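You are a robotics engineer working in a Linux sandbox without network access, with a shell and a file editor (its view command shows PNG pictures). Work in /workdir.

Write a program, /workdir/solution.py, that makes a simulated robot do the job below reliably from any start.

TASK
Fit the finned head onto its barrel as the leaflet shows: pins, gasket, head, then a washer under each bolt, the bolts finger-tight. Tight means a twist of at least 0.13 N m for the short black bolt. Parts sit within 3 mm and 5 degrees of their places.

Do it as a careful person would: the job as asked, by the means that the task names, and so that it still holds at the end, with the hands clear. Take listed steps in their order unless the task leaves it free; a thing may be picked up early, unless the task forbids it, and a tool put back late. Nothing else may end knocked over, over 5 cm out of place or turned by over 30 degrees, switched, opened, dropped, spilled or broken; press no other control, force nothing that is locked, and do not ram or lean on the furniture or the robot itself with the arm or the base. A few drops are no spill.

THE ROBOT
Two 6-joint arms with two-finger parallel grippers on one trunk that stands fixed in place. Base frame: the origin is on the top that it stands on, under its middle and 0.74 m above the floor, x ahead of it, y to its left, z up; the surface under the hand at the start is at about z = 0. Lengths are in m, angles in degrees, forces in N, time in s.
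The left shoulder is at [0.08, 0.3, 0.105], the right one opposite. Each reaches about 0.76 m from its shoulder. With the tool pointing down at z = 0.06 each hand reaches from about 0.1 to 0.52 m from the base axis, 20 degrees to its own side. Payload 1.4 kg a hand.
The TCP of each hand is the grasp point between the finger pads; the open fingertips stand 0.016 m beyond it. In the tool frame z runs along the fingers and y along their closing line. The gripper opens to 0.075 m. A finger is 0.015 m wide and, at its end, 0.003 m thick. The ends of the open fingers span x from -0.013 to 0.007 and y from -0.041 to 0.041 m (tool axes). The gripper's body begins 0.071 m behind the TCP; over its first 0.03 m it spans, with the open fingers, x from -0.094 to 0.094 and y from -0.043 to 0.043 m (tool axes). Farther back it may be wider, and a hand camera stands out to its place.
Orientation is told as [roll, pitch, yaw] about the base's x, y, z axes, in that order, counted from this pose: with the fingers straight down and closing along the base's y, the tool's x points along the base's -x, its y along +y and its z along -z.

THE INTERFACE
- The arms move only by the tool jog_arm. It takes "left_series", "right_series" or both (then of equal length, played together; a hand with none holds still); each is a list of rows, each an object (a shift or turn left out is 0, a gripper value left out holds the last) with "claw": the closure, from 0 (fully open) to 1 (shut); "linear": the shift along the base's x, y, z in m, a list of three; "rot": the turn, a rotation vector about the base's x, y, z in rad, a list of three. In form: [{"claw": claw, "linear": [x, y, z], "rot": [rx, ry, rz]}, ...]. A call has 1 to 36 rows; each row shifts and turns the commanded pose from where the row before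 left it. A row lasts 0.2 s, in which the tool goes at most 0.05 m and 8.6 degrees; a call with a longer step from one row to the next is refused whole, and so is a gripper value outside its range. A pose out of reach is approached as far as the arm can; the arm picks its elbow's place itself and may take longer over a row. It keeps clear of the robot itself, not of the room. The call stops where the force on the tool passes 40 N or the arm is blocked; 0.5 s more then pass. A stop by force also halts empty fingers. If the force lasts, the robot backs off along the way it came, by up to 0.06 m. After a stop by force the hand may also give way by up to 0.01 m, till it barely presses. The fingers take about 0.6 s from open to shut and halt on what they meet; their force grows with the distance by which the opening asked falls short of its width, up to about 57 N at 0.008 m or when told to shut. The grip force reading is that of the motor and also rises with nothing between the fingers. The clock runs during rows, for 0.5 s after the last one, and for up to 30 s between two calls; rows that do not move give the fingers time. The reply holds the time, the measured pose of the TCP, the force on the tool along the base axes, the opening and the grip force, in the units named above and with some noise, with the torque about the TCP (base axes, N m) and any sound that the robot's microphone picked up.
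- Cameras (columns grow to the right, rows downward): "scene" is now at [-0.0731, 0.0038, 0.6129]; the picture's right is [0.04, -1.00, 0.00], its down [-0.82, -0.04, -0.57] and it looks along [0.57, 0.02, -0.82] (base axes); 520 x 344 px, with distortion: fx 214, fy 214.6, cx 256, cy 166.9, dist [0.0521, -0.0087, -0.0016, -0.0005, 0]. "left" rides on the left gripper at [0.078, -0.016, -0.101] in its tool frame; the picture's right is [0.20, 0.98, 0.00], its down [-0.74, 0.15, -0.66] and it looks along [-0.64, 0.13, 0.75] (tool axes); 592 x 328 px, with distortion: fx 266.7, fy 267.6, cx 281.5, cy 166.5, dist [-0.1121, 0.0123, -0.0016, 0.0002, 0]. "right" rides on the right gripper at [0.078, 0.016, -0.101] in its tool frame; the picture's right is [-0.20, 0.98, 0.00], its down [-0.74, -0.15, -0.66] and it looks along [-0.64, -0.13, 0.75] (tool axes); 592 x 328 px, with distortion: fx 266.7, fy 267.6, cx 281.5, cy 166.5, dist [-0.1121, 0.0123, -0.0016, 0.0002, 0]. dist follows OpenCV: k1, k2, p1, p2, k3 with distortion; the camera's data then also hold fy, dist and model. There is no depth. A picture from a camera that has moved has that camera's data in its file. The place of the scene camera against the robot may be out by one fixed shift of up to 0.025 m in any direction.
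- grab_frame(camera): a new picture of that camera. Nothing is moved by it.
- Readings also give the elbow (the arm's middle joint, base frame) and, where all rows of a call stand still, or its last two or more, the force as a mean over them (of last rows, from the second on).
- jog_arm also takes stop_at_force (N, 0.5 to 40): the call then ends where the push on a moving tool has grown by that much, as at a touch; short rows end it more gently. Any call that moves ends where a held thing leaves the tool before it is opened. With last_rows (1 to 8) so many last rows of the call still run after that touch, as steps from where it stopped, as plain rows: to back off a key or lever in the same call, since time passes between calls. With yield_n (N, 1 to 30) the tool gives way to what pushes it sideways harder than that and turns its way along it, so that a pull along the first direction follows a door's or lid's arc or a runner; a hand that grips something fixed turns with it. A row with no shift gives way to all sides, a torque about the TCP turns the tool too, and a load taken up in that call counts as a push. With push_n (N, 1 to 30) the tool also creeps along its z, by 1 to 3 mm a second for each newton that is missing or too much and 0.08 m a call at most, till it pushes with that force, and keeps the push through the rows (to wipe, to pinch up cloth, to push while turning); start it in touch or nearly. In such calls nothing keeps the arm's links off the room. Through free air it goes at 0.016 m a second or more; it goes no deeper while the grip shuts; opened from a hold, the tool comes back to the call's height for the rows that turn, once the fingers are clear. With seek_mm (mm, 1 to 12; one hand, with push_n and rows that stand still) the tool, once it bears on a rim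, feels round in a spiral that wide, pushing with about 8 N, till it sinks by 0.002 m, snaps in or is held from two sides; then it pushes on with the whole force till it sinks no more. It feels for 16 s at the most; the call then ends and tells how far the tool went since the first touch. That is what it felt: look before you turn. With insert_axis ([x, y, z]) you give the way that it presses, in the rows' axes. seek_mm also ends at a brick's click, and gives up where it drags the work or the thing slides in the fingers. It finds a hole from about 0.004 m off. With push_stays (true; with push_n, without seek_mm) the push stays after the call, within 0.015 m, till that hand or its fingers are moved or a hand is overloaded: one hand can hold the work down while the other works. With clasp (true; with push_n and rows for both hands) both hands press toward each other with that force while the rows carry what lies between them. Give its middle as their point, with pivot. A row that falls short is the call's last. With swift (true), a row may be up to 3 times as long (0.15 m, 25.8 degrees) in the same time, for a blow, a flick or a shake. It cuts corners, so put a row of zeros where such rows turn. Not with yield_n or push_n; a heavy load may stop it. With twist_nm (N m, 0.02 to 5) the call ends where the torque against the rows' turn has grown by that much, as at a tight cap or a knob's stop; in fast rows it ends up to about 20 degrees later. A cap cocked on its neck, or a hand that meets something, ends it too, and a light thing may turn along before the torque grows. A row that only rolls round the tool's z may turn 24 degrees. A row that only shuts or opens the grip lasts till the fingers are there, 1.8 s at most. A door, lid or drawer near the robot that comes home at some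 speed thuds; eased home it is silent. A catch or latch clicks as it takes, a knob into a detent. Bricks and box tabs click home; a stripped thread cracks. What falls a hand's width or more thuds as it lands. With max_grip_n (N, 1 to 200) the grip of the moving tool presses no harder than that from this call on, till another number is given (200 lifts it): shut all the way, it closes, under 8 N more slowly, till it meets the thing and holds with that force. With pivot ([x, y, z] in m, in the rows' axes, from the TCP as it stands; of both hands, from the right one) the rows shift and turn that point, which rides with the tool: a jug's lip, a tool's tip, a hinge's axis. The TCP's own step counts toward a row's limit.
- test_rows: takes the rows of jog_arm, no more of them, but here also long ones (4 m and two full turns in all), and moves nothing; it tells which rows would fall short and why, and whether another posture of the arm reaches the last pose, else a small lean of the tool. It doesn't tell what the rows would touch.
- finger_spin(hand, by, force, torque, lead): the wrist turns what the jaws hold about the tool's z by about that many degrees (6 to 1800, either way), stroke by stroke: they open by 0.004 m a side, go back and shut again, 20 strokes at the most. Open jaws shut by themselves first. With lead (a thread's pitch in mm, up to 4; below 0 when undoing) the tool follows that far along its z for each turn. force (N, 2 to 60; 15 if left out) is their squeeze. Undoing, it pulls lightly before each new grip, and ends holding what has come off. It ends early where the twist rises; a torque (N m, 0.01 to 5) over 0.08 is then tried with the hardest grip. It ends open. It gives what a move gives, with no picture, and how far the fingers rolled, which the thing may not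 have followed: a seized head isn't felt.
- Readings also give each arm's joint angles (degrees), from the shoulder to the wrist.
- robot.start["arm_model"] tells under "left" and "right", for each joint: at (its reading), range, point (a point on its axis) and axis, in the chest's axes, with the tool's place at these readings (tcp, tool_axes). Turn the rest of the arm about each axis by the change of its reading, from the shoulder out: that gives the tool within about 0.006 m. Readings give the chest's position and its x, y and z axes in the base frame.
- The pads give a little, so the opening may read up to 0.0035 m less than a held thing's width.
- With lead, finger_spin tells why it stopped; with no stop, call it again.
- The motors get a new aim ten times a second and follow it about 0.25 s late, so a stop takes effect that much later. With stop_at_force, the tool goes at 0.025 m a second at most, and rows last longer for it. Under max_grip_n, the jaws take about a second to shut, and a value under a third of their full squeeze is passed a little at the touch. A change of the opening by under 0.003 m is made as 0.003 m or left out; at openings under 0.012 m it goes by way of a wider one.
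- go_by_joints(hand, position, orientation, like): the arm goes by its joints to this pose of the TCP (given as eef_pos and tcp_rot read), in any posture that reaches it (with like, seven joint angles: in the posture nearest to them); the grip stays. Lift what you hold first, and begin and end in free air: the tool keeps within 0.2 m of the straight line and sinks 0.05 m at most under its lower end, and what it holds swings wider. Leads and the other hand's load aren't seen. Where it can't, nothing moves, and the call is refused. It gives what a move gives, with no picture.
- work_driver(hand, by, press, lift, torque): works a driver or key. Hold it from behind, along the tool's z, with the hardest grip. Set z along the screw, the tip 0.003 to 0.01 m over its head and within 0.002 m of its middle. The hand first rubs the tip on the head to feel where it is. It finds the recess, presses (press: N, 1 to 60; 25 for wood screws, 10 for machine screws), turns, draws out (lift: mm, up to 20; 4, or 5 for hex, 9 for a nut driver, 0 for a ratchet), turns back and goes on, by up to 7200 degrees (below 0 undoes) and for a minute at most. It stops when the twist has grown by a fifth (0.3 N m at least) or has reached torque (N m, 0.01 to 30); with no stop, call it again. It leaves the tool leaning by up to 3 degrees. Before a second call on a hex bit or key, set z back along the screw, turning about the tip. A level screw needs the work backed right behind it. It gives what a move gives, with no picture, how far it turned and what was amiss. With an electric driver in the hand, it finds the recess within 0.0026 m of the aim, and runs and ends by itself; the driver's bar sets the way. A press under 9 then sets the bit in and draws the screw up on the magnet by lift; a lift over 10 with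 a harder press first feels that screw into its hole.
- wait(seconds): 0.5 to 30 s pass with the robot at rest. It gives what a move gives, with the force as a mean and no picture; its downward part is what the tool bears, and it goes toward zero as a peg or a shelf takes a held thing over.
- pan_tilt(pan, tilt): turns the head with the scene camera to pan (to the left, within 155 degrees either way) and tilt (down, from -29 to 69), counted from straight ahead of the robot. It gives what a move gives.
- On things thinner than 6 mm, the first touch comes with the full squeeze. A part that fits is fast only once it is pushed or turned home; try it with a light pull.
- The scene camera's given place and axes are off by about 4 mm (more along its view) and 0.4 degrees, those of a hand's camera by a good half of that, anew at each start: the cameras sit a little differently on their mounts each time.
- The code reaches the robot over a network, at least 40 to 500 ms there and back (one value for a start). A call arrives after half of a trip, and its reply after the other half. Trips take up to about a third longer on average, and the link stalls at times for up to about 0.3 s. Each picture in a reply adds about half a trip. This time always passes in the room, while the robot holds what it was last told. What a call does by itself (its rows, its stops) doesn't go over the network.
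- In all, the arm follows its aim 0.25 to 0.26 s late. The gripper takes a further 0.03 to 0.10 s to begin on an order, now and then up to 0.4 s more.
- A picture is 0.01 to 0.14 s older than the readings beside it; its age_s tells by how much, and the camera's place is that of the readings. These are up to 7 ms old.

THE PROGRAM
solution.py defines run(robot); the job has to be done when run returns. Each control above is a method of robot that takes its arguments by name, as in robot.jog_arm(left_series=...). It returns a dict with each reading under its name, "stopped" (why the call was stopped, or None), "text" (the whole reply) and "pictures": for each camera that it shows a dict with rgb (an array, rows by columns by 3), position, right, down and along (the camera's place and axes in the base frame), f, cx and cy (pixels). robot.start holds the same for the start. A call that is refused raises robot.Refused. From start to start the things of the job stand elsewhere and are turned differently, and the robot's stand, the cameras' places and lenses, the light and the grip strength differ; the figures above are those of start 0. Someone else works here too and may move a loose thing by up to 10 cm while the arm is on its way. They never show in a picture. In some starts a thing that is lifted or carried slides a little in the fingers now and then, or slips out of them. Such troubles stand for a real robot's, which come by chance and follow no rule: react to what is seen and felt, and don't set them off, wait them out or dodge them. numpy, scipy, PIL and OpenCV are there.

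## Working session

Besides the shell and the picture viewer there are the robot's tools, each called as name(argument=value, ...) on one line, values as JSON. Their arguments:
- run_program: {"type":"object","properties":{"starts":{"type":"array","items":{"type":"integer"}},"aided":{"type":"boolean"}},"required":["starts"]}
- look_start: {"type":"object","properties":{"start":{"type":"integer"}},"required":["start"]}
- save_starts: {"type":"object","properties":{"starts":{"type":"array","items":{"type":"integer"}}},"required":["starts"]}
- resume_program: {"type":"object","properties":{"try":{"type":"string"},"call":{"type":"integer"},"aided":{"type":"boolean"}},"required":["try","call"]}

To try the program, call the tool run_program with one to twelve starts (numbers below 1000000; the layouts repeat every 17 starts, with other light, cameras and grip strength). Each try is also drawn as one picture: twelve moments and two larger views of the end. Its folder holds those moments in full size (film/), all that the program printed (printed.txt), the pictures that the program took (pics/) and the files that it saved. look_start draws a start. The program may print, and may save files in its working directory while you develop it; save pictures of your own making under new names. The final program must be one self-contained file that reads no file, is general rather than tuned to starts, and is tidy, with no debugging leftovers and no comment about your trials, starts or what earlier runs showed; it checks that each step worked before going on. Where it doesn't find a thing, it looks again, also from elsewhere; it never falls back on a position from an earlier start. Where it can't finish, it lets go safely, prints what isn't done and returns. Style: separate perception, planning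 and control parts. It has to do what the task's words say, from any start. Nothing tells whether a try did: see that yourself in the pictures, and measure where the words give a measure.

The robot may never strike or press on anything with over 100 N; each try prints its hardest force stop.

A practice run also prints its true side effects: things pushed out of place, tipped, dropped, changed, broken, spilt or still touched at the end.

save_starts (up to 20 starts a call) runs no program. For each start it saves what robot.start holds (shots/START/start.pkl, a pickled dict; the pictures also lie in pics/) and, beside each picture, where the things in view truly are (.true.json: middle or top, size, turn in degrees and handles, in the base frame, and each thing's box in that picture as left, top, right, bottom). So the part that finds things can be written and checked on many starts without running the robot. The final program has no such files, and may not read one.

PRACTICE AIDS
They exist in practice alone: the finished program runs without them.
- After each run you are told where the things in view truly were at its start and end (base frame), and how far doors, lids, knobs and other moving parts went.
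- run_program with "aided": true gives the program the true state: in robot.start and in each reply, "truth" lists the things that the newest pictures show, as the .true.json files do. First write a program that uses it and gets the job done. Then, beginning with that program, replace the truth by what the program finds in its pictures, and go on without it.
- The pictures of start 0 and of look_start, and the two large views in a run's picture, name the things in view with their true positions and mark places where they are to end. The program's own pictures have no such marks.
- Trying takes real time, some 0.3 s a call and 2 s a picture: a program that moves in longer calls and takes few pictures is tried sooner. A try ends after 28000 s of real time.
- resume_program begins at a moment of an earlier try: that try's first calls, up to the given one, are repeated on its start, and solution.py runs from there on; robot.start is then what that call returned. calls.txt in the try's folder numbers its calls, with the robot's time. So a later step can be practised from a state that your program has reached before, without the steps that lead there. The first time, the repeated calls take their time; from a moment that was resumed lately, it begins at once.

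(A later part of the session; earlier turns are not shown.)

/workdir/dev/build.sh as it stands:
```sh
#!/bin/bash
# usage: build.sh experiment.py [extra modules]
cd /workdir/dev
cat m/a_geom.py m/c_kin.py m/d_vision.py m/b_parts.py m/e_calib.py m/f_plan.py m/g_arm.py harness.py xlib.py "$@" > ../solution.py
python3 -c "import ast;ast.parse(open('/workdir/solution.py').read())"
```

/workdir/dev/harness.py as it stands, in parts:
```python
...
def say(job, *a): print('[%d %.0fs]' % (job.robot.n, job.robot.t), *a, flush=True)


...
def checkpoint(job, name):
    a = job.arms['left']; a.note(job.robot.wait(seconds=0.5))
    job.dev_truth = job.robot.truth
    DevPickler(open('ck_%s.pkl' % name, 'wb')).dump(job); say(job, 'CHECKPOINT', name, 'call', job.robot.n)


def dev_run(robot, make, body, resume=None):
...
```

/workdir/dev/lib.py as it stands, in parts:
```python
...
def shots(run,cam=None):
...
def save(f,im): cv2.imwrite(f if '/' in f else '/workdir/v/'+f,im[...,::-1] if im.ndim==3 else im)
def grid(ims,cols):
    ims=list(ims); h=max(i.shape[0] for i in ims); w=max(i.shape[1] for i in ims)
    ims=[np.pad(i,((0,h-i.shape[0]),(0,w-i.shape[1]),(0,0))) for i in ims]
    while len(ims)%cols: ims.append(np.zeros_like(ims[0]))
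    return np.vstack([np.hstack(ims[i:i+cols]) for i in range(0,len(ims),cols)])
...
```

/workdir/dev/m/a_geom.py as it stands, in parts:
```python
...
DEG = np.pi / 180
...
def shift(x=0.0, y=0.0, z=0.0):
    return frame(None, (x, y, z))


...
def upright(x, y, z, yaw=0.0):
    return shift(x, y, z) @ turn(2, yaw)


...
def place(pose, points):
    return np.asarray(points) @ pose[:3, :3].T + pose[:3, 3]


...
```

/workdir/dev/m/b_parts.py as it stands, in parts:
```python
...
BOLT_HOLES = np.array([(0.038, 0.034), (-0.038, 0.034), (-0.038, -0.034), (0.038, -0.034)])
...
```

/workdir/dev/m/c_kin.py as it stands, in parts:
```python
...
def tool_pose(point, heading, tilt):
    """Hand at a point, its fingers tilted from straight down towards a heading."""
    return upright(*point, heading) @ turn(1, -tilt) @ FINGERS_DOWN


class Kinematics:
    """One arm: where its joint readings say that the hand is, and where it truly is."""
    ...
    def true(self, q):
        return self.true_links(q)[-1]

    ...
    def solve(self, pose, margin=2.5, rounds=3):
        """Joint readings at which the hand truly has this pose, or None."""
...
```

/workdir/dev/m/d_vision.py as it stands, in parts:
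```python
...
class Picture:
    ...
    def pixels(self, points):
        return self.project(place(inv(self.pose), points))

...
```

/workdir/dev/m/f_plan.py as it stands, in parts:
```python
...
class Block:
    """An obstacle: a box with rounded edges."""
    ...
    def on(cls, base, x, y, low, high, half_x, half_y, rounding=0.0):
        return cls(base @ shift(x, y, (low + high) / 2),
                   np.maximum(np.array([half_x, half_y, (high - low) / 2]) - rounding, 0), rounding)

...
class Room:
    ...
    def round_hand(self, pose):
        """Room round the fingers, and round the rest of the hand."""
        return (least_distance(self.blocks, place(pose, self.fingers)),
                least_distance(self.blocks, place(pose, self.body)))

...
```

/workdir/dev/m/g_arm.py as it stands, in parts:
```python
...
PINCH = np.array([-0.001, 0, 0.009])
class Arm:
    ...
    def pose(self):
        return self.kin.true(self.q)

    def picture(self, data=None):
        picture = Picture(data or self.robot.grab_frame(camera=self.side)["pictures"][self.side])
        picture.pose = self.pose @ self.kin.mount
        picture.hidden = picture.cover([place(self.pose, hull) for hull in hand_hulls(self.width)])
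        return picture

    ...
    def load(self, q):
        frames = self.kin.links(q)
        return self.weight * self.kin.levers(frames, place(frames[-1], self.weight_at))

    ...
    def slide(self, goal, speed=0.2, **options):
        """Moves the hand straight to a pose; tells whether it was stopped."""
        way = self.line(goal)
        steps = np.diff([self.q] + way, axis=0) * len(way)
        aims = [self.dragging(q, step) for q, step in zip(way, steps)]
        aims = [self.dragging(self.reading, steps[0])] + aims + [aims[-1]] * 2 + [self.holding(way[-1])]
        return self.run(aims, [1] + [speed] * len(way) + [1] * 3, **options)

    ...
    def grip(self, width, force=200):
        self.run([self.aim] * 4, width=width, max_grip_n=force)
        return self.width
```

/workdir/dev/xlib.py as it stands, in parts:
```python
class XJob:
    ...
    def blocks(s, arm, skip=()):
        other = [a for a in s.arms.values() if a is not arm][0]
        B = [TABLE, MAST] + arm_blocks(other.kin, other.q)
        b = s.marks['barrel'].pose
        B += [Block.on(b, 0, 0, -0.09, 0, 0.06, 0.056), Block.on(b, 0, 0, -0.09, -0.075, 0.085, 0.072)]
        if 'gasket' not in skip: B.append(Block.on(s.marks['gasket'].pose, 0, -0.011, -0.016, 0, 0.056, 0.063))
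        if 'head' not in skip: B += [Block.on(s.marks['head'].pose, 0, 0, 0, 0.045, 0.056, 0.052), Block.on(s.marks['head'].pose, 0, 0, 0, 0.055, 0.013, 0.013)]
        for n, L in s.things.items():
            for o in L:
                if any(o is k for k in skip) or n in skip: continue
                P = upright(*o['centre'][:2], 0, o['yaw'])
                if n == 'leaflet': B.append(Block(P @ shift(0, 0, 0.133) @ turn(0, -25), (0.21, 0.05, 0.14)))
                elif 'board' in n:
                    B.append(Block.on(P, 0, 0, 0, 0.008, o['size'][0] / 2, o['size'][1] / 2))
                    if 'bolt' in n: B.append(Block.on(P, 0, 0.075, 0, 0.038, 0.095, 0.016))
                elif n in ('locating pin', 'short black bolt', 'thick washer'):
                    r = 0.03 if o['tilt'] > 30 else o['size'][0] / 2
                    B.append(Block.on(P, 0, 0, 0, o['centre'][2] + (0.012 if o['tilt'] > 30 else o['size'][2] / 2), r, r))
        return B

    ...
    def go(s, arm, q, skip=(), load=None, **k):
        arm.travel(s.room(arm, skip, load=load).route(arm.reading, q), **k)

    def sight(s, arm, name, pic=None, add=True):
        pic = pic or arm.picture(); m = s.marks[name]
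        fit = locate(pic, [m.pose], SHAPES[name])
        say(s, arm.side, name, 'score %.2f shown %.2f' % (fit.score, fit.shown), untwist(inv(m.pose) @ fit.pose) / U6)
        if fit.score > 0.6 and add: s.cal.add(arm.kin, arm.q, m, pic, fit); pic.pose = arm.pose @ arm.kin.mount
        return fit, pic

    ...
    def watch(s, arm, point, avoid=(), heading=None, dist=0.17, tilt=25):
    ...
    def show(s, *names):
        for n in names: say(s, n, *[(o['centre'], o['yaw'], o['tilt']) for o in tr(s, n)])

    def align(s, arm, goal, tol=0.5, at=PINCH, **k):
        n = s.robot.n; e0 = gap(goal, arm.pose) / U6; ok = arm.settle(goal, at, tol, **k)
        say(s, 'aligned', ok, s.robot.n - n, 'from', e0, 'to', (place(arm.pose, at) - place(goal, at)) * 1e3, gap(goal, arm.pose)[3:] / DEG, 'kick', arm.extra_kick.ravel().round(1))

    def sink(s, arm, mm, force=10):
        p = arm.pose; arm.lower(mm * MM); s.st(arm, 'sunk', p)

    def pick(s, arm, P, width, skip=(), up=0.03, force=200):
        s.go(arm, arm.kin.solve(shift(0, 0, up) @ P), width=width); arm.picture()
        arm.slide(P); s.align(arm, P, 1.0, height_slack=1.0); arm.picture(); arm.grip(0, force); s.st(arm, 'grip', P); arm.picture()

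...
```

View /workdir/v/a.png

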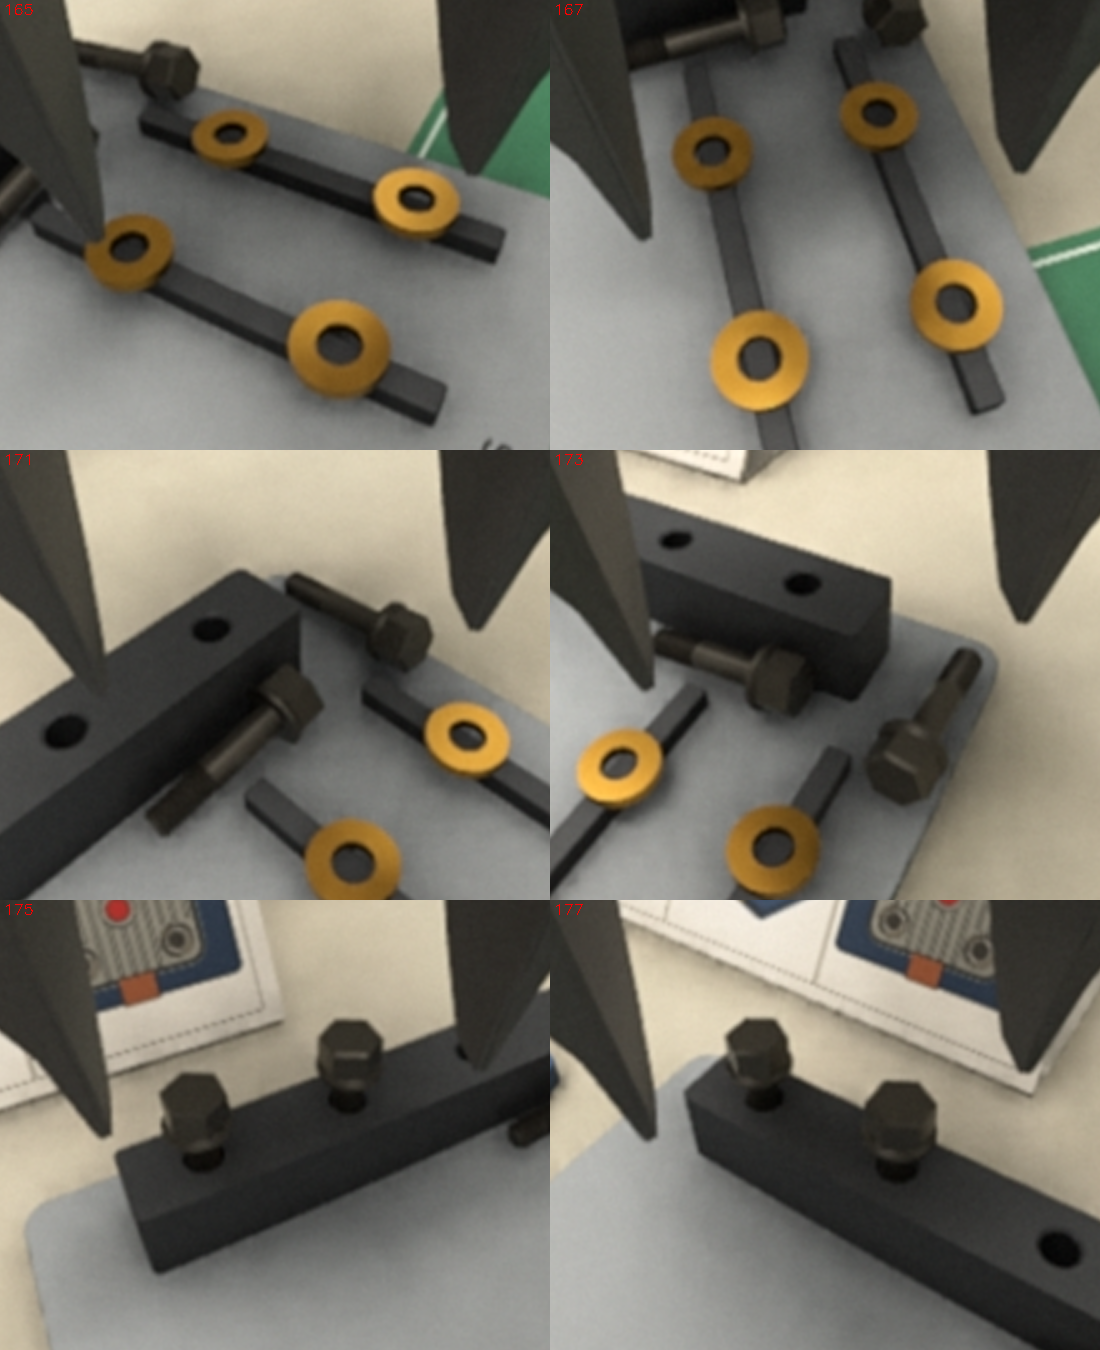

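```bash
cd /workdir/dev; python3 - <<'EOF'
exec(open('lib.py').read())
S=shots('015')
print([o for o in S[0].truth if 'bolt' in o['name'] or 'washer' in o['name']][:20])
def ortho(p,z,x0,x1,y0,y1,res=0.0004):
    ys,xs=np.meshgrid(np.arange(y1,y0,-res),np.arange(x1,x0,-res))
    uv=p.pixels(np.stack([xs,ys,0*xs+z],-1)).astype(np.float32)
    im=cv2.remap(p.rgb,uv[...,0],uv[...,1],cv2.INTER_CUBIC); im=(255*(im/255.)**0.6).astype(np.uint8)
    for x in np.arange(np.ceil(x0*100),x1*100):
        v=int((x1-x/100)/res); im[v,::4]=(255,0,0); cv2.putText(im,str(int(x*10)),(0,v),0,0.3,(255,0,0),1)
    for y in np.arange(np.ceil(y0*100),y1*100):
        u=int((y1-y/100)/res); im[::4,u]=(255,0,0)
        if y%2==0: cv2.putText(im,str(int(y*10)),(u-12,10),0,0.3,(0,0,255),1)
    return im
ims=[ortho(S[1],.016,.27,.47,-.39,-.25),ortho(S[3],.038,.38,.48,-.39,-.20),ortho(S[5],.038,.38,.48,-.29,-.12)]
save('a.png',np.hstack([ims[0],grid(ims[1:],1)[:ims[0].shape[0]]]) if grid(ims[1:],1).shape[0]>=ims[0].shape[0] else grid(ims,2))
EOF
```

```text
[{'name': 'thick washer', 'centre': [0.313, -0.297, 0.018], 'size': [0.023, 0.023, 0.004], 'yaw': -90.0, 'tilt': 0, 'foot_top_z': [0.016, 0.02]}, {'name': 'thick washer', 'centre': [0.313, -0.347, 0.018], 'size': [0.023, 0.023, 0.004], 'yaw': -90.0, 'tilt': 0, 'foot_top_z': [0.016, 0.02]}, {'name': 'thick washer', 'centre': [0.373, -0.297, 0.018], 'size': [0.023, 0.023, 0.004], 'yaw': -90.0, 'tilt': 0, 'foot_top_z': [0.016, 0.02]}, {'name': 'thick washer', 'centre': [0.373, -0.347, 0.018], 'size': [0.023, 0.023, 0.004], 'yaw': -90.0, 'tilt': 0, 'foot_top_z': [0.016, 0.02]}, {'name': 'short black bolt', 'centre': [0.443, -0.166, 0.037], 'size': [0.021, 0.021, 0.058], 'yaw': -90.0, 'tilt': 0, 'foot_top_z': [0.008, 0.066]}, {'name': 'short black bolt',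 'centre': [0.443, -0.216, 0.037], 'size': [0.021, 0.021, 0.058], 'yaw': -90.0, 'tilt': 0, 'foot_top_z': [0.008, 0.066]}, {'name': 'short black bolt', 'centre': [0.431, -0.366, 0.016], 'size': [0.021, 0.021, 0.058], 'yaw': -52.0, 'tilt': 83, 'foot_top_z': [0.001, 0.032]}, {'name': 'short black bolt', 'centre': [0.419, -0.3, 0.016], 'size': [0.021, 0.021, 0.058], 'yaw': 3.0, 'tilt': 83, 'foot_top_z': [-0.002, 0.034]}, {'name': 'bolt board', 'centre': [0.368, -0.241, 0.019], 'size': [0.27, 0.21, 0.038], 'yaw': -90.0, 'tilt': 0, 'foot_top_z': [0.0, 0.038]}]Traceback (most recent call last):
  File "<stdin>", line 14, in <module>
  File "<stdin>", line 11, in ortho
IndexError: index 350 is out of bounds for axis 1 with size 350
```

View /workdir/v/a.png

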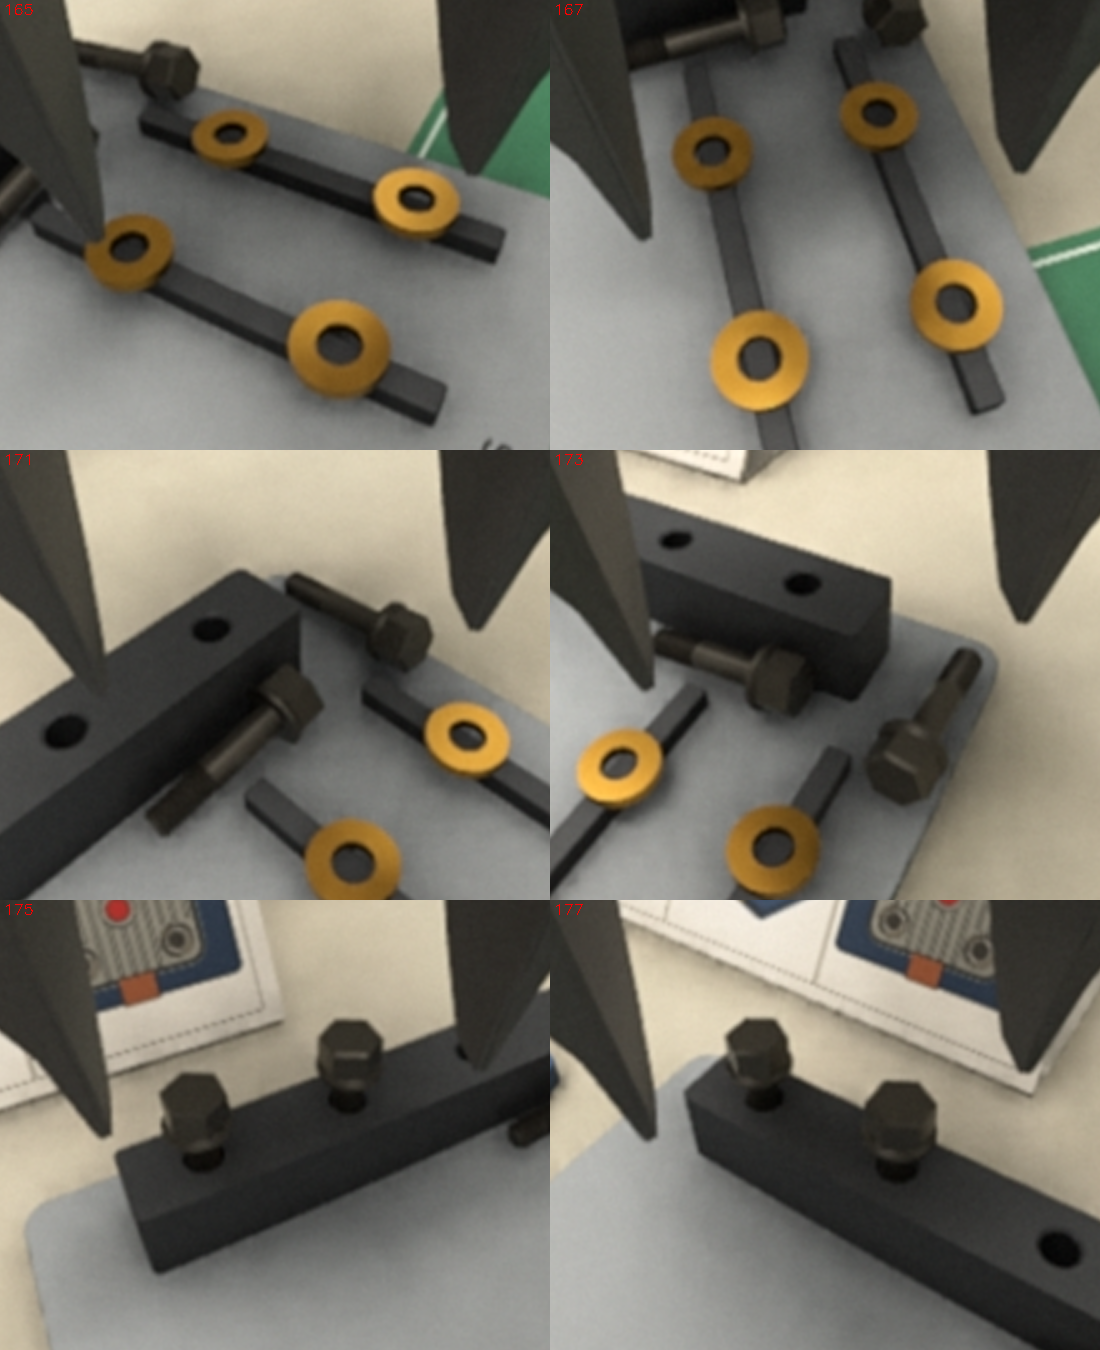

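```bash
cd /workdir/dev; cat >> lib.py <<'EOF'
def ortho(p,z,x0,x1,y0,y1,res=0.0004,gamma=0.6,lines=True):
    ys,xs=np.meshgrid(np.arange(y1,y0,-res),np.arange(x1,x0,-res))
    uv=p.pixels(np.stack([xs,ys,0*xs+z],-1)).astype(np.float32)
    im=cv2.remap(p.rgb,uv[...,0],uv[...,1],cv2.INTER_CUBIC); im=(255*(im/255.)**gamma).astype(np.uint8)
    if not lines: return im
    for x in np.arange(np.ceil(x0*100)+1,x1*100):
        v=int(round((x1-x/100)/res)); im[v:v+1,::4]=(255,0,0); cv2.putText(im,str(int(x*10)),(0,v),0,0.3,(255,0,0),1)
    for y in np.arange(np.ceil(y0*100)+1,y1*100):
        u=int(round((y1-y/100)/res)); im[::4,u:u+1]=(255,0,0)
        if y%2==0: cv2.putText(im,str(int(y*10)),(u-12,10),0,0.3,(0,0,255),1)
    return im
EOF
rm -f ../v/a.png; python3 - <<'EOF'
exec(open('lib.py').read())
S=shots('015')
ims=[ortho(S[1],.016,.27,.47,-.39,-.25),ortho(S[3],.038,.38,.48,-.39,-.20),ortho(S[5],.038,.38,.48,-.29,-.10)]
save('a.png',np.hstack([ims[0][:500],grid(ims[1:],1)[:500]]))
EOF
```

```text
(no output)
```

View /workdir/v/a.png

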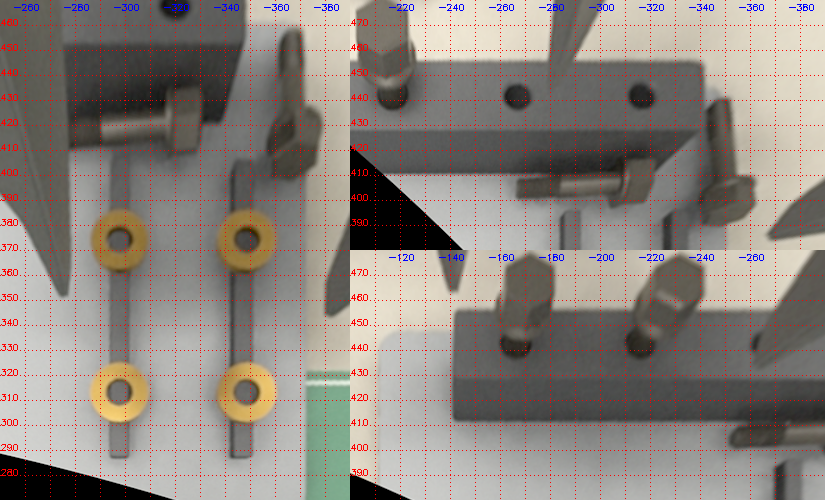

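```bash
cd /workdir/dev; python3 - <<'EOF'
exec(open('lib.py').read())
import json
def things(s):
    out={}
    for c in ('scene','left','right'):
        d=json.load(open(f'/workdir/shots/{s}/pics/000_{c}.true.json')); d=d if isinstance(d,list) else d['things']
        for o in d:
            if 'yaw' in o: out[(o['name'],tuple(o['centre']))]=o
    return list(out.values())
for s in range(17):
    T=things(s); f=lambda n:[o for o in T if o['name']==n]
    bb=f('bolt board')[0]; P=upright(*bb['centre'][:2],0,bb['yaw']); B=f('finned cylinder barrel')[0]; H=f('finned cylinder head')[0]; lf=f('leaflet')[0]
    loc=lambda o,P:'(%d,%d,%d%s)'%(*(place(inv(P),o['centre'])*1000),'' if o['tilt']<30 else ' L%d r%d'%(o['tilt'],1000*norm(np.array(o['centre'][:2])-(0.06,0.3*np.sign(o['centre'][1])))))
    gb=f('gasket board')[0]; G=upright(*gb['centre'][:2],0,gb['yaw'])
    print(s,'B',B['centre'][:2],B['yaw'],'BB',bb['centre'][:2],bb['yaw'],'H',loc(H,P),*[loc(o,P) for o in f('short black bolt')])
    print('     W',*[loc(o,P) for o in f('thick washer')],'| GB',gb['centre'][:2],gb['yaw'],*[loc(o,G) for o in f('copper head gasket')],'pins',*[loc(o,G) for o in f('locating pin')],'leaf',lf['centre'][:2],lf['yaw'])
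EOF
```

```text
0 B [0.321, 0.064] -163.0 BB [0.368, -0.191] -90.0 H (-40,-88,36) (-75,75,37) (-24,75,37) (118,56,16 L83 r365) (20,172,8 L83 r488)
     W (55,-54,18) (105,-54,18) (55,5,18) (105,5,18) | GB [0.378, 0.301] -89.0 (-34,1,23) pins (-142,-64,12) (87,60,20) leaf [0.609, 0.106] -89.0
1 B [0.326, -0.023] 143.0 BB [0.373, -0.288] -90.0 H (-54,-19,36) (-74,76,37) (167,56,8 L83 r401) (25,75,37) (75,75,37)
     W (55,-54,18) (106,-54,18) (55,5,18) (106,5,18) | GB [0.358, 0.215] -92.0 (-34,0,23) pins (55,47,20) (-38,91,20) leaf [0.607, -0.017] -92.0
2 B [0.347, 0.069] -68.0 BB [0.318, -0.191] -90.0 H (-57,-60,36) (13,44,16 L83 r317) (-76,36,16 L83 r348) (162,74,8 L83 r336) (77,51,16 L83 r311)
     W (55,-54,18) (105,-54,18) (55,5,18) (105,5,18) | GB [0.318, 0.304] -90.0 (-35,1,23) pins (-47,93,20) (-131,24,12) leaf [0.58, -0.022] -90.0
3 B [0.218, 0.115] 164.0 BB [0.268, -0.141] -90.0 H (-59,-52,36) (-102,94,16 L83 r399) (48,37,20 L96 r269) (-45,34,16 L83 r317) (120,75,16 L83 r285)
     W (55,-55,18) (105,-55,18) (56,5,18) (106,5,18) | GB [0.258, 0.34] -83.0 (-35,1,23) pins (-85,87,20) (-130,107,12) leaf [0.511, 0.01] -88.0
4 B [0.34, 0.033] -178.0 BB [0.316, -0.222] -91.0 H (-64,-53,36) (-75,74,37) (100,50,16 L83 r305) (166,-27,8 L83 r242) (18,47,16 L83 r308)
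     W (55,-55,18) (105,-55,18) (55,4,18) (105,4,18) | GB [0.304, 0.252] -76.0 (-34,0,23) pins (75,64,13 L90 r341) (-36,98,20) leaf [0.569, -0.024] -94.0
5 B [0.316, 0.07] -106.0 BB [0.368, -0.191] -90.0 H (-46,-54,36) (-95,44,16 L83 r407) (-24,75,37) (24,75,37) (134,60,13 L96 r368)
     W (55,-54,18) (105,-54,18) (55,5,18) (105,5,18) | GB [0.335, 0.34] -82.0 (-35,0,23) pins (66,-52,20) (10,98,20) leaf [0.629, 0.031] -90.0
6 B [0.358, 0.019] -90.0 BB [0.368, -0.241] -90.0 H (-63,-90,36) (-74,75,37) (-24,75,37) (124,63,16 L83 r376) (58,50,16 L83 r359)
     W (55,-54,18) (105,-54,18) (55,5,18) (105,5,18) | GB [0.371, 0.244] -81.0 (-35,1,23) pins (61,-71,20) (48,0,20) leaf [0.625, -0.025] -91.0
7 B [0.277, 0.073] 18.0 BB [0.268, -0.191] -90.0 H (-65,-81,36) (-97,39,16 L83 r322) (-89,136,8 L83 r396) (24,75,37) (154,-4,8 L83 r209)
     W (55,-55,18) (105,-55,18) (55,5,18) (105,5,18) | GB [0.268, 0.304] -90.0 (-35,1,23) pins (69,-82,20) (-110,60,12) leaf [0.521, 0.027] -87.0
8 B [0.243, 0.057] 97.0 BB [0.268, -0.191] -90.0 H (-40,-45,36) (-75,75,37) (-24,75,37) (152,-19,13 L72 r193) (118,73,16 L83 r281)
     W (55,-55,18) (105,-55,18) (55,5,18) (105,5,18) | GB [0.268, 0.306] -95.0 (-35,0,23) pins (-21,-93,20) (5,82,20) leaf [0.533, 0.106] -91.0
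9 B [0.289, 0.075] 112.0 BB [0.268, -0.191] -90.0 H (-54,-20,36) (-75,75,37) (149,72,8 L83 r282) (24,75,37) (105,53,16 L83 r262)
     W (55,-55,18) (105,-55,18) (55,5,18) (105,5,18) | GB [0.259, 0.347] -89.0 (-34,1,23) pins (3,87,20) leaf [0.511, 0.012] -87.0
10 B [0.308, 0.069] -90.0 BB [0.316, -0.187] -88.0 H (-71,-82,36) (135,66,13 L97 r327) (-25,74,37) (-45,15,16 L83 r313) (158,-41,8 L83 r224)
     W (55,-54,18) (105,-55,18) (55,4,18) (105,4,18) | GB [0.322, 0.348] -80.0 (-34,0,23) pins leaf [0.542, -0.002] -89.0
11 B [0.293, 0.021] 158.0 BB [0.318, -0.241] -90.0 H (-55,-86,36) (-74,75,37) (160,-4,8 L83 r273) (-36,19,16 L83 r292) (107,77,16 L83 r338)
     W (55,-54,18) (105,-54,18) (55,5,18) (105,5,18) | GB [0.308, 0.244] -89.0 (-34,1,23) pins (-131,75,12) leaf [0.551, -0.054] -93.0
12 B [0.358, 0.036] -83.0 BB [0.368, -0.241] -90.0 H (-96,-67,36) (-40,41,16 L83 r364) (217,78,8 L83 r418) (2,-44,16 L83 r269) (144,-18,12 L95 r302)
     W (55,-54,18) (105,-54,18) (55,5,18) (105,5,18) | GB [0.367, 0.257] -88.0 (-34,1,23) pins (-7,-94,20) (-3,82,20) leaf [0.597, 0.001] -91.0
13 B [0.318, 0.015] 3.0 BB [0.368, -0.241] -90.0 H (-76,-93,36) (-109,53,16 L83 r399) (-23,23,16 L83 r341) (-108,98,14 L102 r439) (89,54,16 L83 r364)
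     W (55,-54,18) (105,-54,18) (55,5,18) (105,5,18) | GB [0.369, 0.275] -82.0 (-34,0,23) pins (47,-78,20) (75,66,20) leaf [0.617, 0.036] -90.0
14 B [0.406, 0.087] -91.0 BB [0.368, -0.191] -90.0 H (-37,-18,36) (-75,75,37) (-112,84,16 L83 r450) (24,75,37) (135,89,13 L98 r397)
     W (55,-54,18) (105,-54,18) (55,5,18) (105,5,18) | GB [0.354, 0.335] -78.0 (-35,1,23) pins (47,-27,20) (77,-64,20) leaf [0.624, 0.081] -90.0
15 B [0.333, -0.034] -74.0 BB [0.318, -0.291] -90.0 H (-53,-87,36) (-74,75,37) (-77,28,16 L83 r299) (3,23,16 L83 r281) (-41,10,16 L83 r272)
     W (55,-54,18) (106,-54,18) (55,5,18) (106,5,18) | GB [0.306, 0.202] -87.0 (-35,0,23) pins leaf [0.568, -0.066] -92.0
16 B [0.325, 0.096] 88.0 BB [0.369, -0.186] -93.0 H (-87,-80,36) (-74,74,37) (159,-15,8 L83 r288) (25,74,37) (117,64,16 L82 r367)
     W (55,-55,18) (106,-55,18) (55,4,18) (105,4,18) | GB [0.368, 0.304] -90.0 (-35,1,23) pins (-140,5,12) leaf [0.613, 0.057] -92.0
```

```bash
cd /workdir/dev; cat >> lib.py <<'EOF'
def things(s):
    out={}
    for c in ('scene','left','right'):
        d=json.load(open(f'/workdir/shots/{s}/pics/000_{c}.true.json')); d=d if isinstance(d,list) else d['things']
        for o in d:
            if 'yaw' in o: out[(o['name'],tuple(o['centre']))]=o
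    return list(out.values())
EOF
python3 - <<'EOF'
exec(open('lib.py').read())
for side in ('right',):
  k=Kinematics(side)
  print('min tilt (any heading) / heading-span at that tilt+5, for PINCH height')
  for z in (.125,.15,.19):
    row=[]
    for r in np.arange(.22,.60,.04):
        pt=k.base+np.array([r*np.cos(.8),r*np.sin(.8),z]); az=.8/DEG
        ok=lambda h,t:k.solve(tool_pose(pt,az+h,t)@shift(*-PINCH),3) is not None
        t=next((t for t in range(0,70,2) if any(ok(h,t) for h in range(-120,121,20))),None)
        row.append('%.2f:%s/%s'%(r,t,None if t is None else 10*sum(ok(h,t+6) for h in range(-120,121,10))))
    print(z,*row)
  print('inward tilt 45: headings feasible')
  for z in (.15,.19):
    for r in np.arange(.3,.60,.06):
        pt=k.base+np.array([r*np.cos(.8),r*np.sin(.8),z]); az=.8/DEG
        ok=lambda h,t:k.solve(tool_pose(pt,az+h,t)@shift(*-PINCH),3) is not None
        print(z,'%.2f'%r,*[(t,[h for h in range(-180,180,10) if ok(h,t)]) for t in (-45,)], 'out50',[h for h in range(-180,180,10) if ok(h,50)][::3])
  print('pick: tilt range per heading, z=.016')
  for r in (.2,.28,.36,.44,.5):
    pt=k.base+np.array([r*np.cos(.1),r*np.sin(.1),.016]); az=.1/DEG
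    ok=lambda h,t:all(k.solve(tool_pose(pt+Z*u,az+h,t)@shift(*-PINCH),3) is not None for u in (0,.03))
    out=[]
    for h in range(0,181,20):
        ts=[t for t in range(-45,46,5) if ok(h,t)]
        out.append('%d:%s'%(h,(ts[0],ts[-1]) if ts else '-'))
    print(r,*out)
EOF
```

```text
min tilt (any heading) / heading-span at that tilt+5, for PINCH height
0.125 0.22:0/250 0.26:0/240 0.30:0/230 0.34:0/230 0.38:0/230 0.42:0/0 0.46:12/130 0.50:20/110 0.54:28/90 0.58:36/70
0.15 0.22:0/210 0.26:0/230 0.30:0/230 0.34:0/190 0.38:6/150 0.42:10/130 0.46:16/110 0.50:24/90 0.54:32/90 0.58:40/70
0.19 0.22:8/110 0.26:8/110 0.30:8/110 0.34:10/110 0.38:14/110 0.42:18/110 0.46:22/90 0.50:30/90 0.54:38/70 0.58:44/70
inward tilt 45: headings feasible
0.15 0.30 (-45, [-130, -120, -110, -100, 100, 110, 120, 130]) out50 [-70, -40, -10, 20, 50]
0.15 0.36 (-45, [-130, -120, -110, -100, 100, 110, 120, 130]) out50 [-70, -40, -10, 20, 50]
0.15 0.42 (-45, [-120, -110, 110, 120]) out50 [-70, -40, -10, 20, 50]
0.15 0.48 (-45, [-120, -110, 110, 120]) out50 [-70, -40, -10, 20, 50]
0.15 0.54 (-45, [-120, 120]) out50 [-50, -20, 10, 40]
0.19 0.30 (-45, [-130, -120, -110, 110, 120, 130]) out50 [-60, -30, 0, 30, 60]
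0.19 0.36 (-45, [-130, -120, -110, 110, 120, 130]) out50 [-70, -40, -10, 20, 50]
0.19 0.42 (-45, [-120, -110, 110, 120]) out50 [-60, -30, 0, 30, 60]
0.19 0.48 (-45, [-120, 120]) out50 [-60, -30, 0, 30, 60]
0.19 0.54 (-45, [-120, 120]) out50 [-40, -10, 20]
pick: tilt range per heading, z=.016
0.2 0:(-35, 45) 20:(-35, 45) 40:(-40, 45) 60:(-45, 45) 80:(-45, 45) 100:(-45, 25) 120:(-45, 5) 140:(-45, -20) 160:- 180:-
0.28 0:(-20, 45) 20:(-25, 45) 40:(-30, 45) 60:(-40, 45) 80:(-45, 45) 100:(-45, 30) 120:(-45, 5) 140:(-45, -45) 160:- 180:-
0.36 0:(-10, 45) 20:(-10, 45) 40:(-15, 45) 60:(-25, 45) 80:(-45, 45) 100:(-45, 35) 120:(-45, 0) 140:- 160:- 180:-
0.44 0:(0, 45) 20:(0, 45) 40:(0, 45) 60:(-5, 45) 80:(-25, 45) 100:(-45, 30) 120:(-45, 0) 140:- 160:- 180:-
0.5 0:(15, 45) 20:(15, 45) 40:(15, 45) 60:(15, 45) 80:(20, 45) 100:(-45, 0) 120:(-45, -5) 140:- 160:- 180:-
```

```bash
cd /workdir/dev; python3 - <<'EOF'
import re
s=open('xlib.py').read()
s=s.replace("if 'bolt' in n: B.append(Block.on(P, 0, 0.075, 0, 0.038, 0.095, 0.016))","if 'bolt' in n: B += [Block.on(P, 0, 0.075, 0, 0.038, 0.1, 0.014)] + [Block.on(P, x, -0.021, 0, 0.016, 0.004, 0.06) for x in (0.0555, 0.1055)]")
s=s.replace("""B += [Block.on(s.marks['head'].pose, 0, 0, 0, 0.045, 0.056, 0.052), Block.on(s.marks['head'].pose, 0, 0, 0, 0.055, 0.013, 0.013)]""","""B += [Block.on(s.marks['head'].pose, 0, 0, 0, 0.030, 0.056, 0.052), Block.on(s.marks['head'].pose, 0, 0, 0, 0.056, 0.014, 0.014)]""")
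open('xlib.py','w').write(s)
EOF
cat > x7.py <<'EOF'


def apex_pose(point, h, t, below):
    """wedge apex so far below the point, contact window centred"""
    P = tool_pose((0, 0, 0), h, t); apex = place(P, (0.006, 0, 0.0153)); d = np.array([np.cos(h * DEG), np.sin(h * DEG), 0])
    off = 0.5 * (min(below / np.tan((t + 10) * DEG), 0.0125) - below * np.tan(t * DEG))
    return shift(*(np.array(point) - apex - Z * below - d * off)) @ P


def washers(j):
    L, R = j.arms['left'], j.arms['right']; Hd = j.marks['head']; kin = R.kin
    for k in range(4):
        w = j.things['thick washer'][0]; c = np.array(w['centre']); hole = place(Hd.pose, (*BOLT_HOLES[k], 0.032))
        room = j.room(R, [w], 0.036); room2 = j.room(R, [w], 0.03); az = np.arctan2(*(hole - kin.base)[1::-1]) / DEG
        for t in range(15, 45, 3):
            G = [(room2.round_hand(apex_pose(hole + Z * 0.008, h, t, 0.0045)), -abs(h - az), h) for h in az + np.arange(-60, 61, 10)
                 if all(kin.solve(shift(0, 0, u) @ apex_pose(hole, h, t, 0.0045), 4) is not None for u in (0, 0.035))]
            G = [g for g in G if g[0][0] > 0.003 and g[0][1] > 0.01]
            if G: break
        hg = max(G, key=lambda g: g[1])[2]
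        C = [(min(*room.round_hand(P), 0.005) - 1e-5 * abs(h), h, P) for h in range(-60, 61, 10) for P in [apex_pose(c, h, t, 0.0045)] if kin.solve(P, 4) is not None]
        cl, h, P = max(C, key=lambda c: c[0]); say(j, 'washer', k, 'tilt', t, 'pick heading', h, 'room', cl, 'place', hg - az)
        j.pick(R, P, 0.036, force=20); held = inv(R.pose) @ shift(*c); held[1, 3] = 0; at = held[:3, 3]
        R.slide(shift(0, 0, 0.03) @ P); R.picture(); j.show('washer'); del j.things['thick washer'][0]
        G = apex_pose(hole, hg, t, 0.0045); G = shift(*(hole - place(G, at))) @ G
        j.go(R, kin.solve(shift(0, 0, 0.03) @ G), skip=[w], load=place(held, [(0, 0, 0)]))
        H = shift(0, 0, 0.006) @ G; R.slide(H); j.align(R, H, 0.4, at); j.sight(R, 'head', add=False); j.show('washer'); say(j, 'hole', hole * 1e3)
        j.sink(R, 5); R.picture(); j.show('washer'); R.grip(0.032); R.picture(); j.show('washer'); R.slide(shift(0, 0, 0.03) @ R.pose); R.picture()
    j.watch(R, Hd.pose[:3, 3] + (0, 0, 0.03), dist=0.15); j.sight(R, 'head', add=False); j.show('washer')
    checkpoint(j, 'washers')


def body(j):
    washers(j)


def run(robot): dev_run(robot, XJob, body, '/workdir/runs/014_start6/ck_head.pkl')
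EOF
./build.sh x7.py
```

```text
(no output)
```

resume_program(try="014_start6", call=163, aided=true)

```text
start 6: the program ran to its end; ended at 468 s after 93 calls; force stops 0; side effects: none; picture: runs/016_start6/film.png
truly, at the start (base frame, m): finned cylinder barrel middle [0.358, 0.019, 0.045], turned -90.0 degrees; locating pin middle [0.31, 0.172, 0.02], turned 119.0 degrees; locating pin middle [0.378, 0.196, 0.02], turned 69.0 degrees; copper head gasket middle [0.367, 0.279, 0.023], turned -81.0 degrees; finned cylinder head middle [0.277, -0.178, 0.036], turned 123.0 degrees; thick washer middle [0.313, -0.297, 0.018], turned -90.0 degrees; thick washer middle [0.313, -0.347, 0.018], turned -90.0 degrees; thick washer middle [0.373, -0.297, 0.018], turned -90.0 degrees; thick washer middle [0.373, -0.347, 0.018], turned -90.0 degrees; short black bolt middle [0.443, -0.166, 0.037], turned -90.0 degrees; short black bolt middle [0.443, -0.216, 0.037], turned -90.0 degrees; short black bolt middle [0.431, -0.366, 0.016], turned -52.0 degrees; short black bolt middle [0.419, -0.3, 0.016], turned 3.0 degrees; gasket board middle [0.371, 0.244, 0.011], turned -81.0 degrees; bolt board middle [0.368, -0.241, 0.019], turned -90.0 degrees; leaflet middle [0.625, -0.025, 0.133], turned -91.0 degrees
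truly, at the end (base frame, m): finned cylinder barrel middle [0.358, 0.019, 0.045], turned -90.0 degrees; copper head gasket middle [0.347, 0.019, 0.091], turned -90.0 degrees; finned cylinder head middle [0.358, 0.019, 0.12], turned -90.0 degrees; thick washer middle [0.392, -0.019, 0.126], turned -49.0 degrees; thick washer middle [0.392, 0.057, 0.126], turned -43.0 degrees; thick washer middle [0.324, 0.057, 0.126], turned -35.0 degrees; thick washer middle [0.324, -0.02, 0.126], turned -44.0 degrees; short black bolt middle [0.443, -0.166, 0.037], turned -90.0 degrees; short black bolt middle [0.443, -0.216, 0.037], turned -90.0 degrees; short black bolt middle [0.431, -0.366, 0.016], turned -52.0 degrees; short black bolt middle [0.419, -0.3, 0.016], turned 3.0 degrees; bolt board middle [0.368, -0.241, 0.019], turned -90.0 degrees; leaflet middle [0.625, -0.025, 0.133], turned -91.0 degrees; gasket board middle [0.371, 0.244, 0.011], turned -81.0 degrees
```

```bash
cd /workdir/dev; cat ../runs/016*/out.txt | cut -c1-230
```

```text
[163 0s] washer 0 tilt 15 pick heading 0 room 0.005 place 0.0
[167 322s] aligned True 1 from [ 1.46  0.16  1.37 -0.37 -0.12  0.12] to [ 0.35  0.04 -0.08] [-0.39  0.4   0.11] kick [ 0.  -0.1  0.   0.   0.   0.   0.   0.   0.   0.   0.  -0. ]
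[169 325s] grip right [ 311.06 -296.7    29.77] err [ 0.45  0.3  -0.07 -0.44  0.41  0.17] F [ 0.1 -0.9 -0.8] T [-0.02  0.03  0.01] w 0.0221 16.0
[172 328s] washer ([0.313, -0.296, 0.047], -90.0, 3) ([0.313, -0.347, 0.018], -90.0, 0) ([0.373, -0.297, 0.018], -90.0, 0) ([0.373, -0.347, 0.018], -90.0, 0)
[177 340s] aligned True 3 from [-0.35 -1.21  0.08  0.04  0.08 -0.16] to [-0.02  0.12  0.17] [0.39 0.02 0.53] kick [ 0.  -0.   0.   0.2  0.   0.   0.   0.   0.  -0.3  0.1  0. ]
[178 340s] right head score 0.48 shown 0.87 [-0.81  0.51  2.92 -0.24  0.61 -0.07]
[178 340s] washer ([0.392, -0.02, 0.129], -49.0, 3) ([0.313, -0.347, 0.018], -90.0, 0) ([0.373, -0.297, 0.018], -90.0, 0) ([0.373, -0.347, 0.018], -90.0, 0)
[178 340s] hole [391.98 -19.56 123.83]
[179 342s] sunk right [390.43 -20.55 140.67] err [ 0.    0.28 -1.08 -0.03  0.16  0.02] F [-3.7 -2.1  1.1] T [-0.03 -0.01 -0.01] w 0.0221 16.2
[180 342s] washer ([0.392, -0.02, 0.129], -49.0, 3) ([0.313, -0.347, 0.018], -90.0, 0) ([0.373, -0.297, 0.018], -90.0, 0) ([0.373, -0.347, 0.018], -90.0, 0)
[182 344s] washer ([0.392, -0.019, 0.126], -49.0, 0) ([0.313, -0.347, 0.018], -90.0, 0) ([0.373, -0.297, 0.018], -90.0, 0) ([0.373, -0.347, 0.018], -90.0, 0)
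[184 347s] washer 1 tilt 24 pick heading 0 room 0.005 place 0.0
[188 356s] aligned True 1 from [ 1.38  0.68  0.71  0.04 -0.01  0.05] to [-0.21  0.23 -0.21] [-0.09  0.51 -0.04] kick [ 0.  -0.1  0.  -0.  -0.   0.   0.   0.   0.  -0.1  0.1  0. ]
[190 359s] grip right [ 309.88 -346.78   29.92] err [-0.05  0.22  0.   -0.1   0.47 -0.04] F [ 0.1 -0.4  0.2] T [-0.03 -0.06  0.01] w 0.0221 16.4
[193 362s] washer ([0.392, -0.019, 0.126], -49.0, 0) ([0.314, -0.346, 0.048], -90.0, 4) ([0.373, -0.297, 0.018], -90.0, 0) ([0.373, -0.347, 0.018], -90.0, 0)
[196 372s] aligned True 1 from [ 0.4  -0.18  0.6   0.11 -0.01  0.18] to [ 0.24 -0.04  0.41] [ 0.16  0.08 -0.04] kick [ 0.  -0.1  0.  -0.  -0.   0.2  0.   0.   0.  -0.1  0.   0. ]
[197 372s] right head score 0.34 shown 0.70 [-1.98  2.24  2.47  1.55  2.09  0.53]
[197 372s] washer ([0.392, -0.019, 0.126], -49.0, 0) ([0.392, 0.057, 0.13], -43.0, 3) ([0.373, -0.297, 0.018], -90.0, 0) ([0.373, -0.347, 0.018], -90.0, 0)
[197 372s] hole [392.28  56.44 123.83]
[198 374s] sunk right [390.53  54.19 141.23] err [ 0.19  0.18 -0.91 -0.04  0.03 -0.  ] F [-1.8 -0.5  3.4] T [-0.04 -0.01  0.  ] w 0.0221 16.9
[199 374s] washer ([0.392, -0.019, 0.126], -49.0, 0) ([0.392, 0.057, 0.129], -43.0, 3) ([0.373, -0.297, 0.018], -90.0, 0) ([0.373, -0.347, 0.018], -90.0, 0)
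[201 376s] washer ([0.392, -0.019, 0.126], -49.0, 0) ([0.392, 0.057, 0.126], -43.0, 0) ([0.373, -0.297, 0.018], -90.0, 0) ([0.373, -0.347, 0.018], -90.0, 0)
[203 379s] washer 2 tilt 18 pick heading 0 room 0.002850629526485 place 0.0
[207 389s] aligned True 1 from [ 0.2   1.03  0.96  0.09 -0.04  0.46] to [ 0.06 -0.47 -0.65] [-0.31  0.27 -0.24] kick [ 0.  -0.2  0.  -0.  -0.2 -0.   0.   0.   0.  -0.   0.   0. ]
[209 392s] grip right [ 370.59 -297.44   29.42] err [ 0.11 -0.44 -0.49 -0.32  0.24 -0.25] F [ 0.2  0.3 -0.6] T [-0.03  0.03 -0.03] w 0.0221 17.6
[212 395s] washer ([0.392, -0.019, 0.126], -49.0, 0) ([0.392, 0.057, 0.126], -43.0, 0) ([0.375, -0.296, 0.048], -90.0, 1) ([0.373, -0.347, 0.018], -90.0, 0)
[218 410s] aligned True 4 from [ 1.71 -0.18  0.56 -0.01 -0.01 -0.32] to [0.02 0.22 0.45] [-0.14  0.1   0.74] kick [ 0.  -0.1  0.   0.6 -0.1 -0.   0.   0.   0.  -0.   0.5 -0.1]
[219 410s] right head score 0.41 shown 0.85 [-0.78  2.53  3.61  2.02  0.32 -0.03]
[219 410s] washer ([0.392, -0.019, 0.126], -49.0, 0) ([0.392, 0.057, 0.126], -43.0, 0) ([0.324, 0.057, 0.13], -35.0, 1) ([0.373, -0.347, 0.018], -90.0, 0)
[219 410s] hole [324.28  56.71 123.83]
[220 412s] sunk right [322.91  54.98 141.2 ] err [ 0.03  0.02 -0.5  -0.06  0.04 -0.  ] F [-1.2 -1.6  2.3] T [-0.03  0.04  0.03] w 0.0221 16.9
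[221 412s] washer ([0.392, -0.019, 0.126], -49.0, 0) ([0.392, 0.057, 0.126], -43.0, 0) ([0.324, 0.057, 0.13], -35.0, 1) ([0.373, -0.347, 0.018], -90.0, 0)
[223 414s] washer ([0.392, -0.019, 0.126], -49.0, 0) ([0.392, 0.057, 0.126], -43.0, 0) ([0.324, 0.057, 0.126], -35.0, 0) ([0.373, -0.347, 0.018], -90.0, 0)
[225 417s] washer 3 tilt 15 pick heading 0 room 0.005 place 0.0
[229 428s] aligned True 1 from [0.87 1.29 0.11 0.19 0.17 0.21] to [-0.79 -0.15 -0.03] [-0.3   0.59  0.06] kick [ 0.  -0.1  0.   0.  -0.2  0.1  0.   0.   0.  -0.   0.2 -0. ]
[231 430s] grip right [ 370.02 -347.12   29.93] err [-0.59 -0.12  0.1  -0.3   0.57  0.06] F [-1.3  0.3 -0.2] T [0.01 0.   0.02] w 0.0221 16.1
[234 433s] washer ([0.392, -0.019, 0.126], -49.0, 0) ([0.392, 0.057, 0.126], -43.0, 0) ([0.324, 0.057, 0.126], -35.0, 0) ([0.375, -0.346, 0.046], -90.0, 3)
[246 456s] aligned False 10 from [ 0.83  0.17 -0.71 -0.17  0.19 -0.01] to [ 0.03 -0.04  0.11] [-0.11  0.3  -0.39] kick [ 0.  -0.   0.  -0.2 -0.1 -0.1  0.   0.1  0.  -0.4  0.1 -0. ]
[247 456s] right head score 0.47 shown 0.50 [-4.53  3.2   2.15  0.86  2.53  1.09]
[247 456s] washer ([0.392, -0.019, 0.126], -49.0, 0) ([0.392, 0.057, 0.126], -43.0, 0) ([0.324, 0.057, 0.126], -35.0, 0) ([0.324, -0.02, 0.13], -44.0, 3)
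[247 456s] hole [323.98 -19.29 123.83]
[248 459s] sunk right [321.76 -21.57 140.36] err [-0.17 -0.02 -1.5  -0.15  0.2   0.01] F [-1.7 -1.7  2.7] T [-0.03 -0.02  0.04] w 0.0221 16.0
[249 459s] washer ([0.392, -0.019, 0.126], -49.0, 0) ([0.392, 0.057, 0.126], -43.0, 0) ([0.324, 0.057, 0.126], -35.0, 0) ([0.324, -0.02, 0.129], -44.0, 3)
[251 461s] washer ([0.392, -0.019, 0.126], -49.0, 0) ([0.392, 0.057, 0.126], -43.0, 0) ([0.324, 0.057, 0.126], -35.0, 0) ([0.324, -0.02, 0.126], -44.0, 0)
[255 466s] right head score 0.50 shown 0.97 [-4.54 13.36 -7.51  3.18 -4.79 -1.65]
[255 466s] washer ([0.392, -0.019, 0.126], -49.0, 0) ([0.392, 0.057, 0.126], -43.0, 0) ([0.324, 0.057, 0.126], -35.0, 0) ([0.324, -0.02, 0.126], -44.0, 0)
[256 468s] CHECKPOINT washers call 256
[256 468s] end; real 195 s
```

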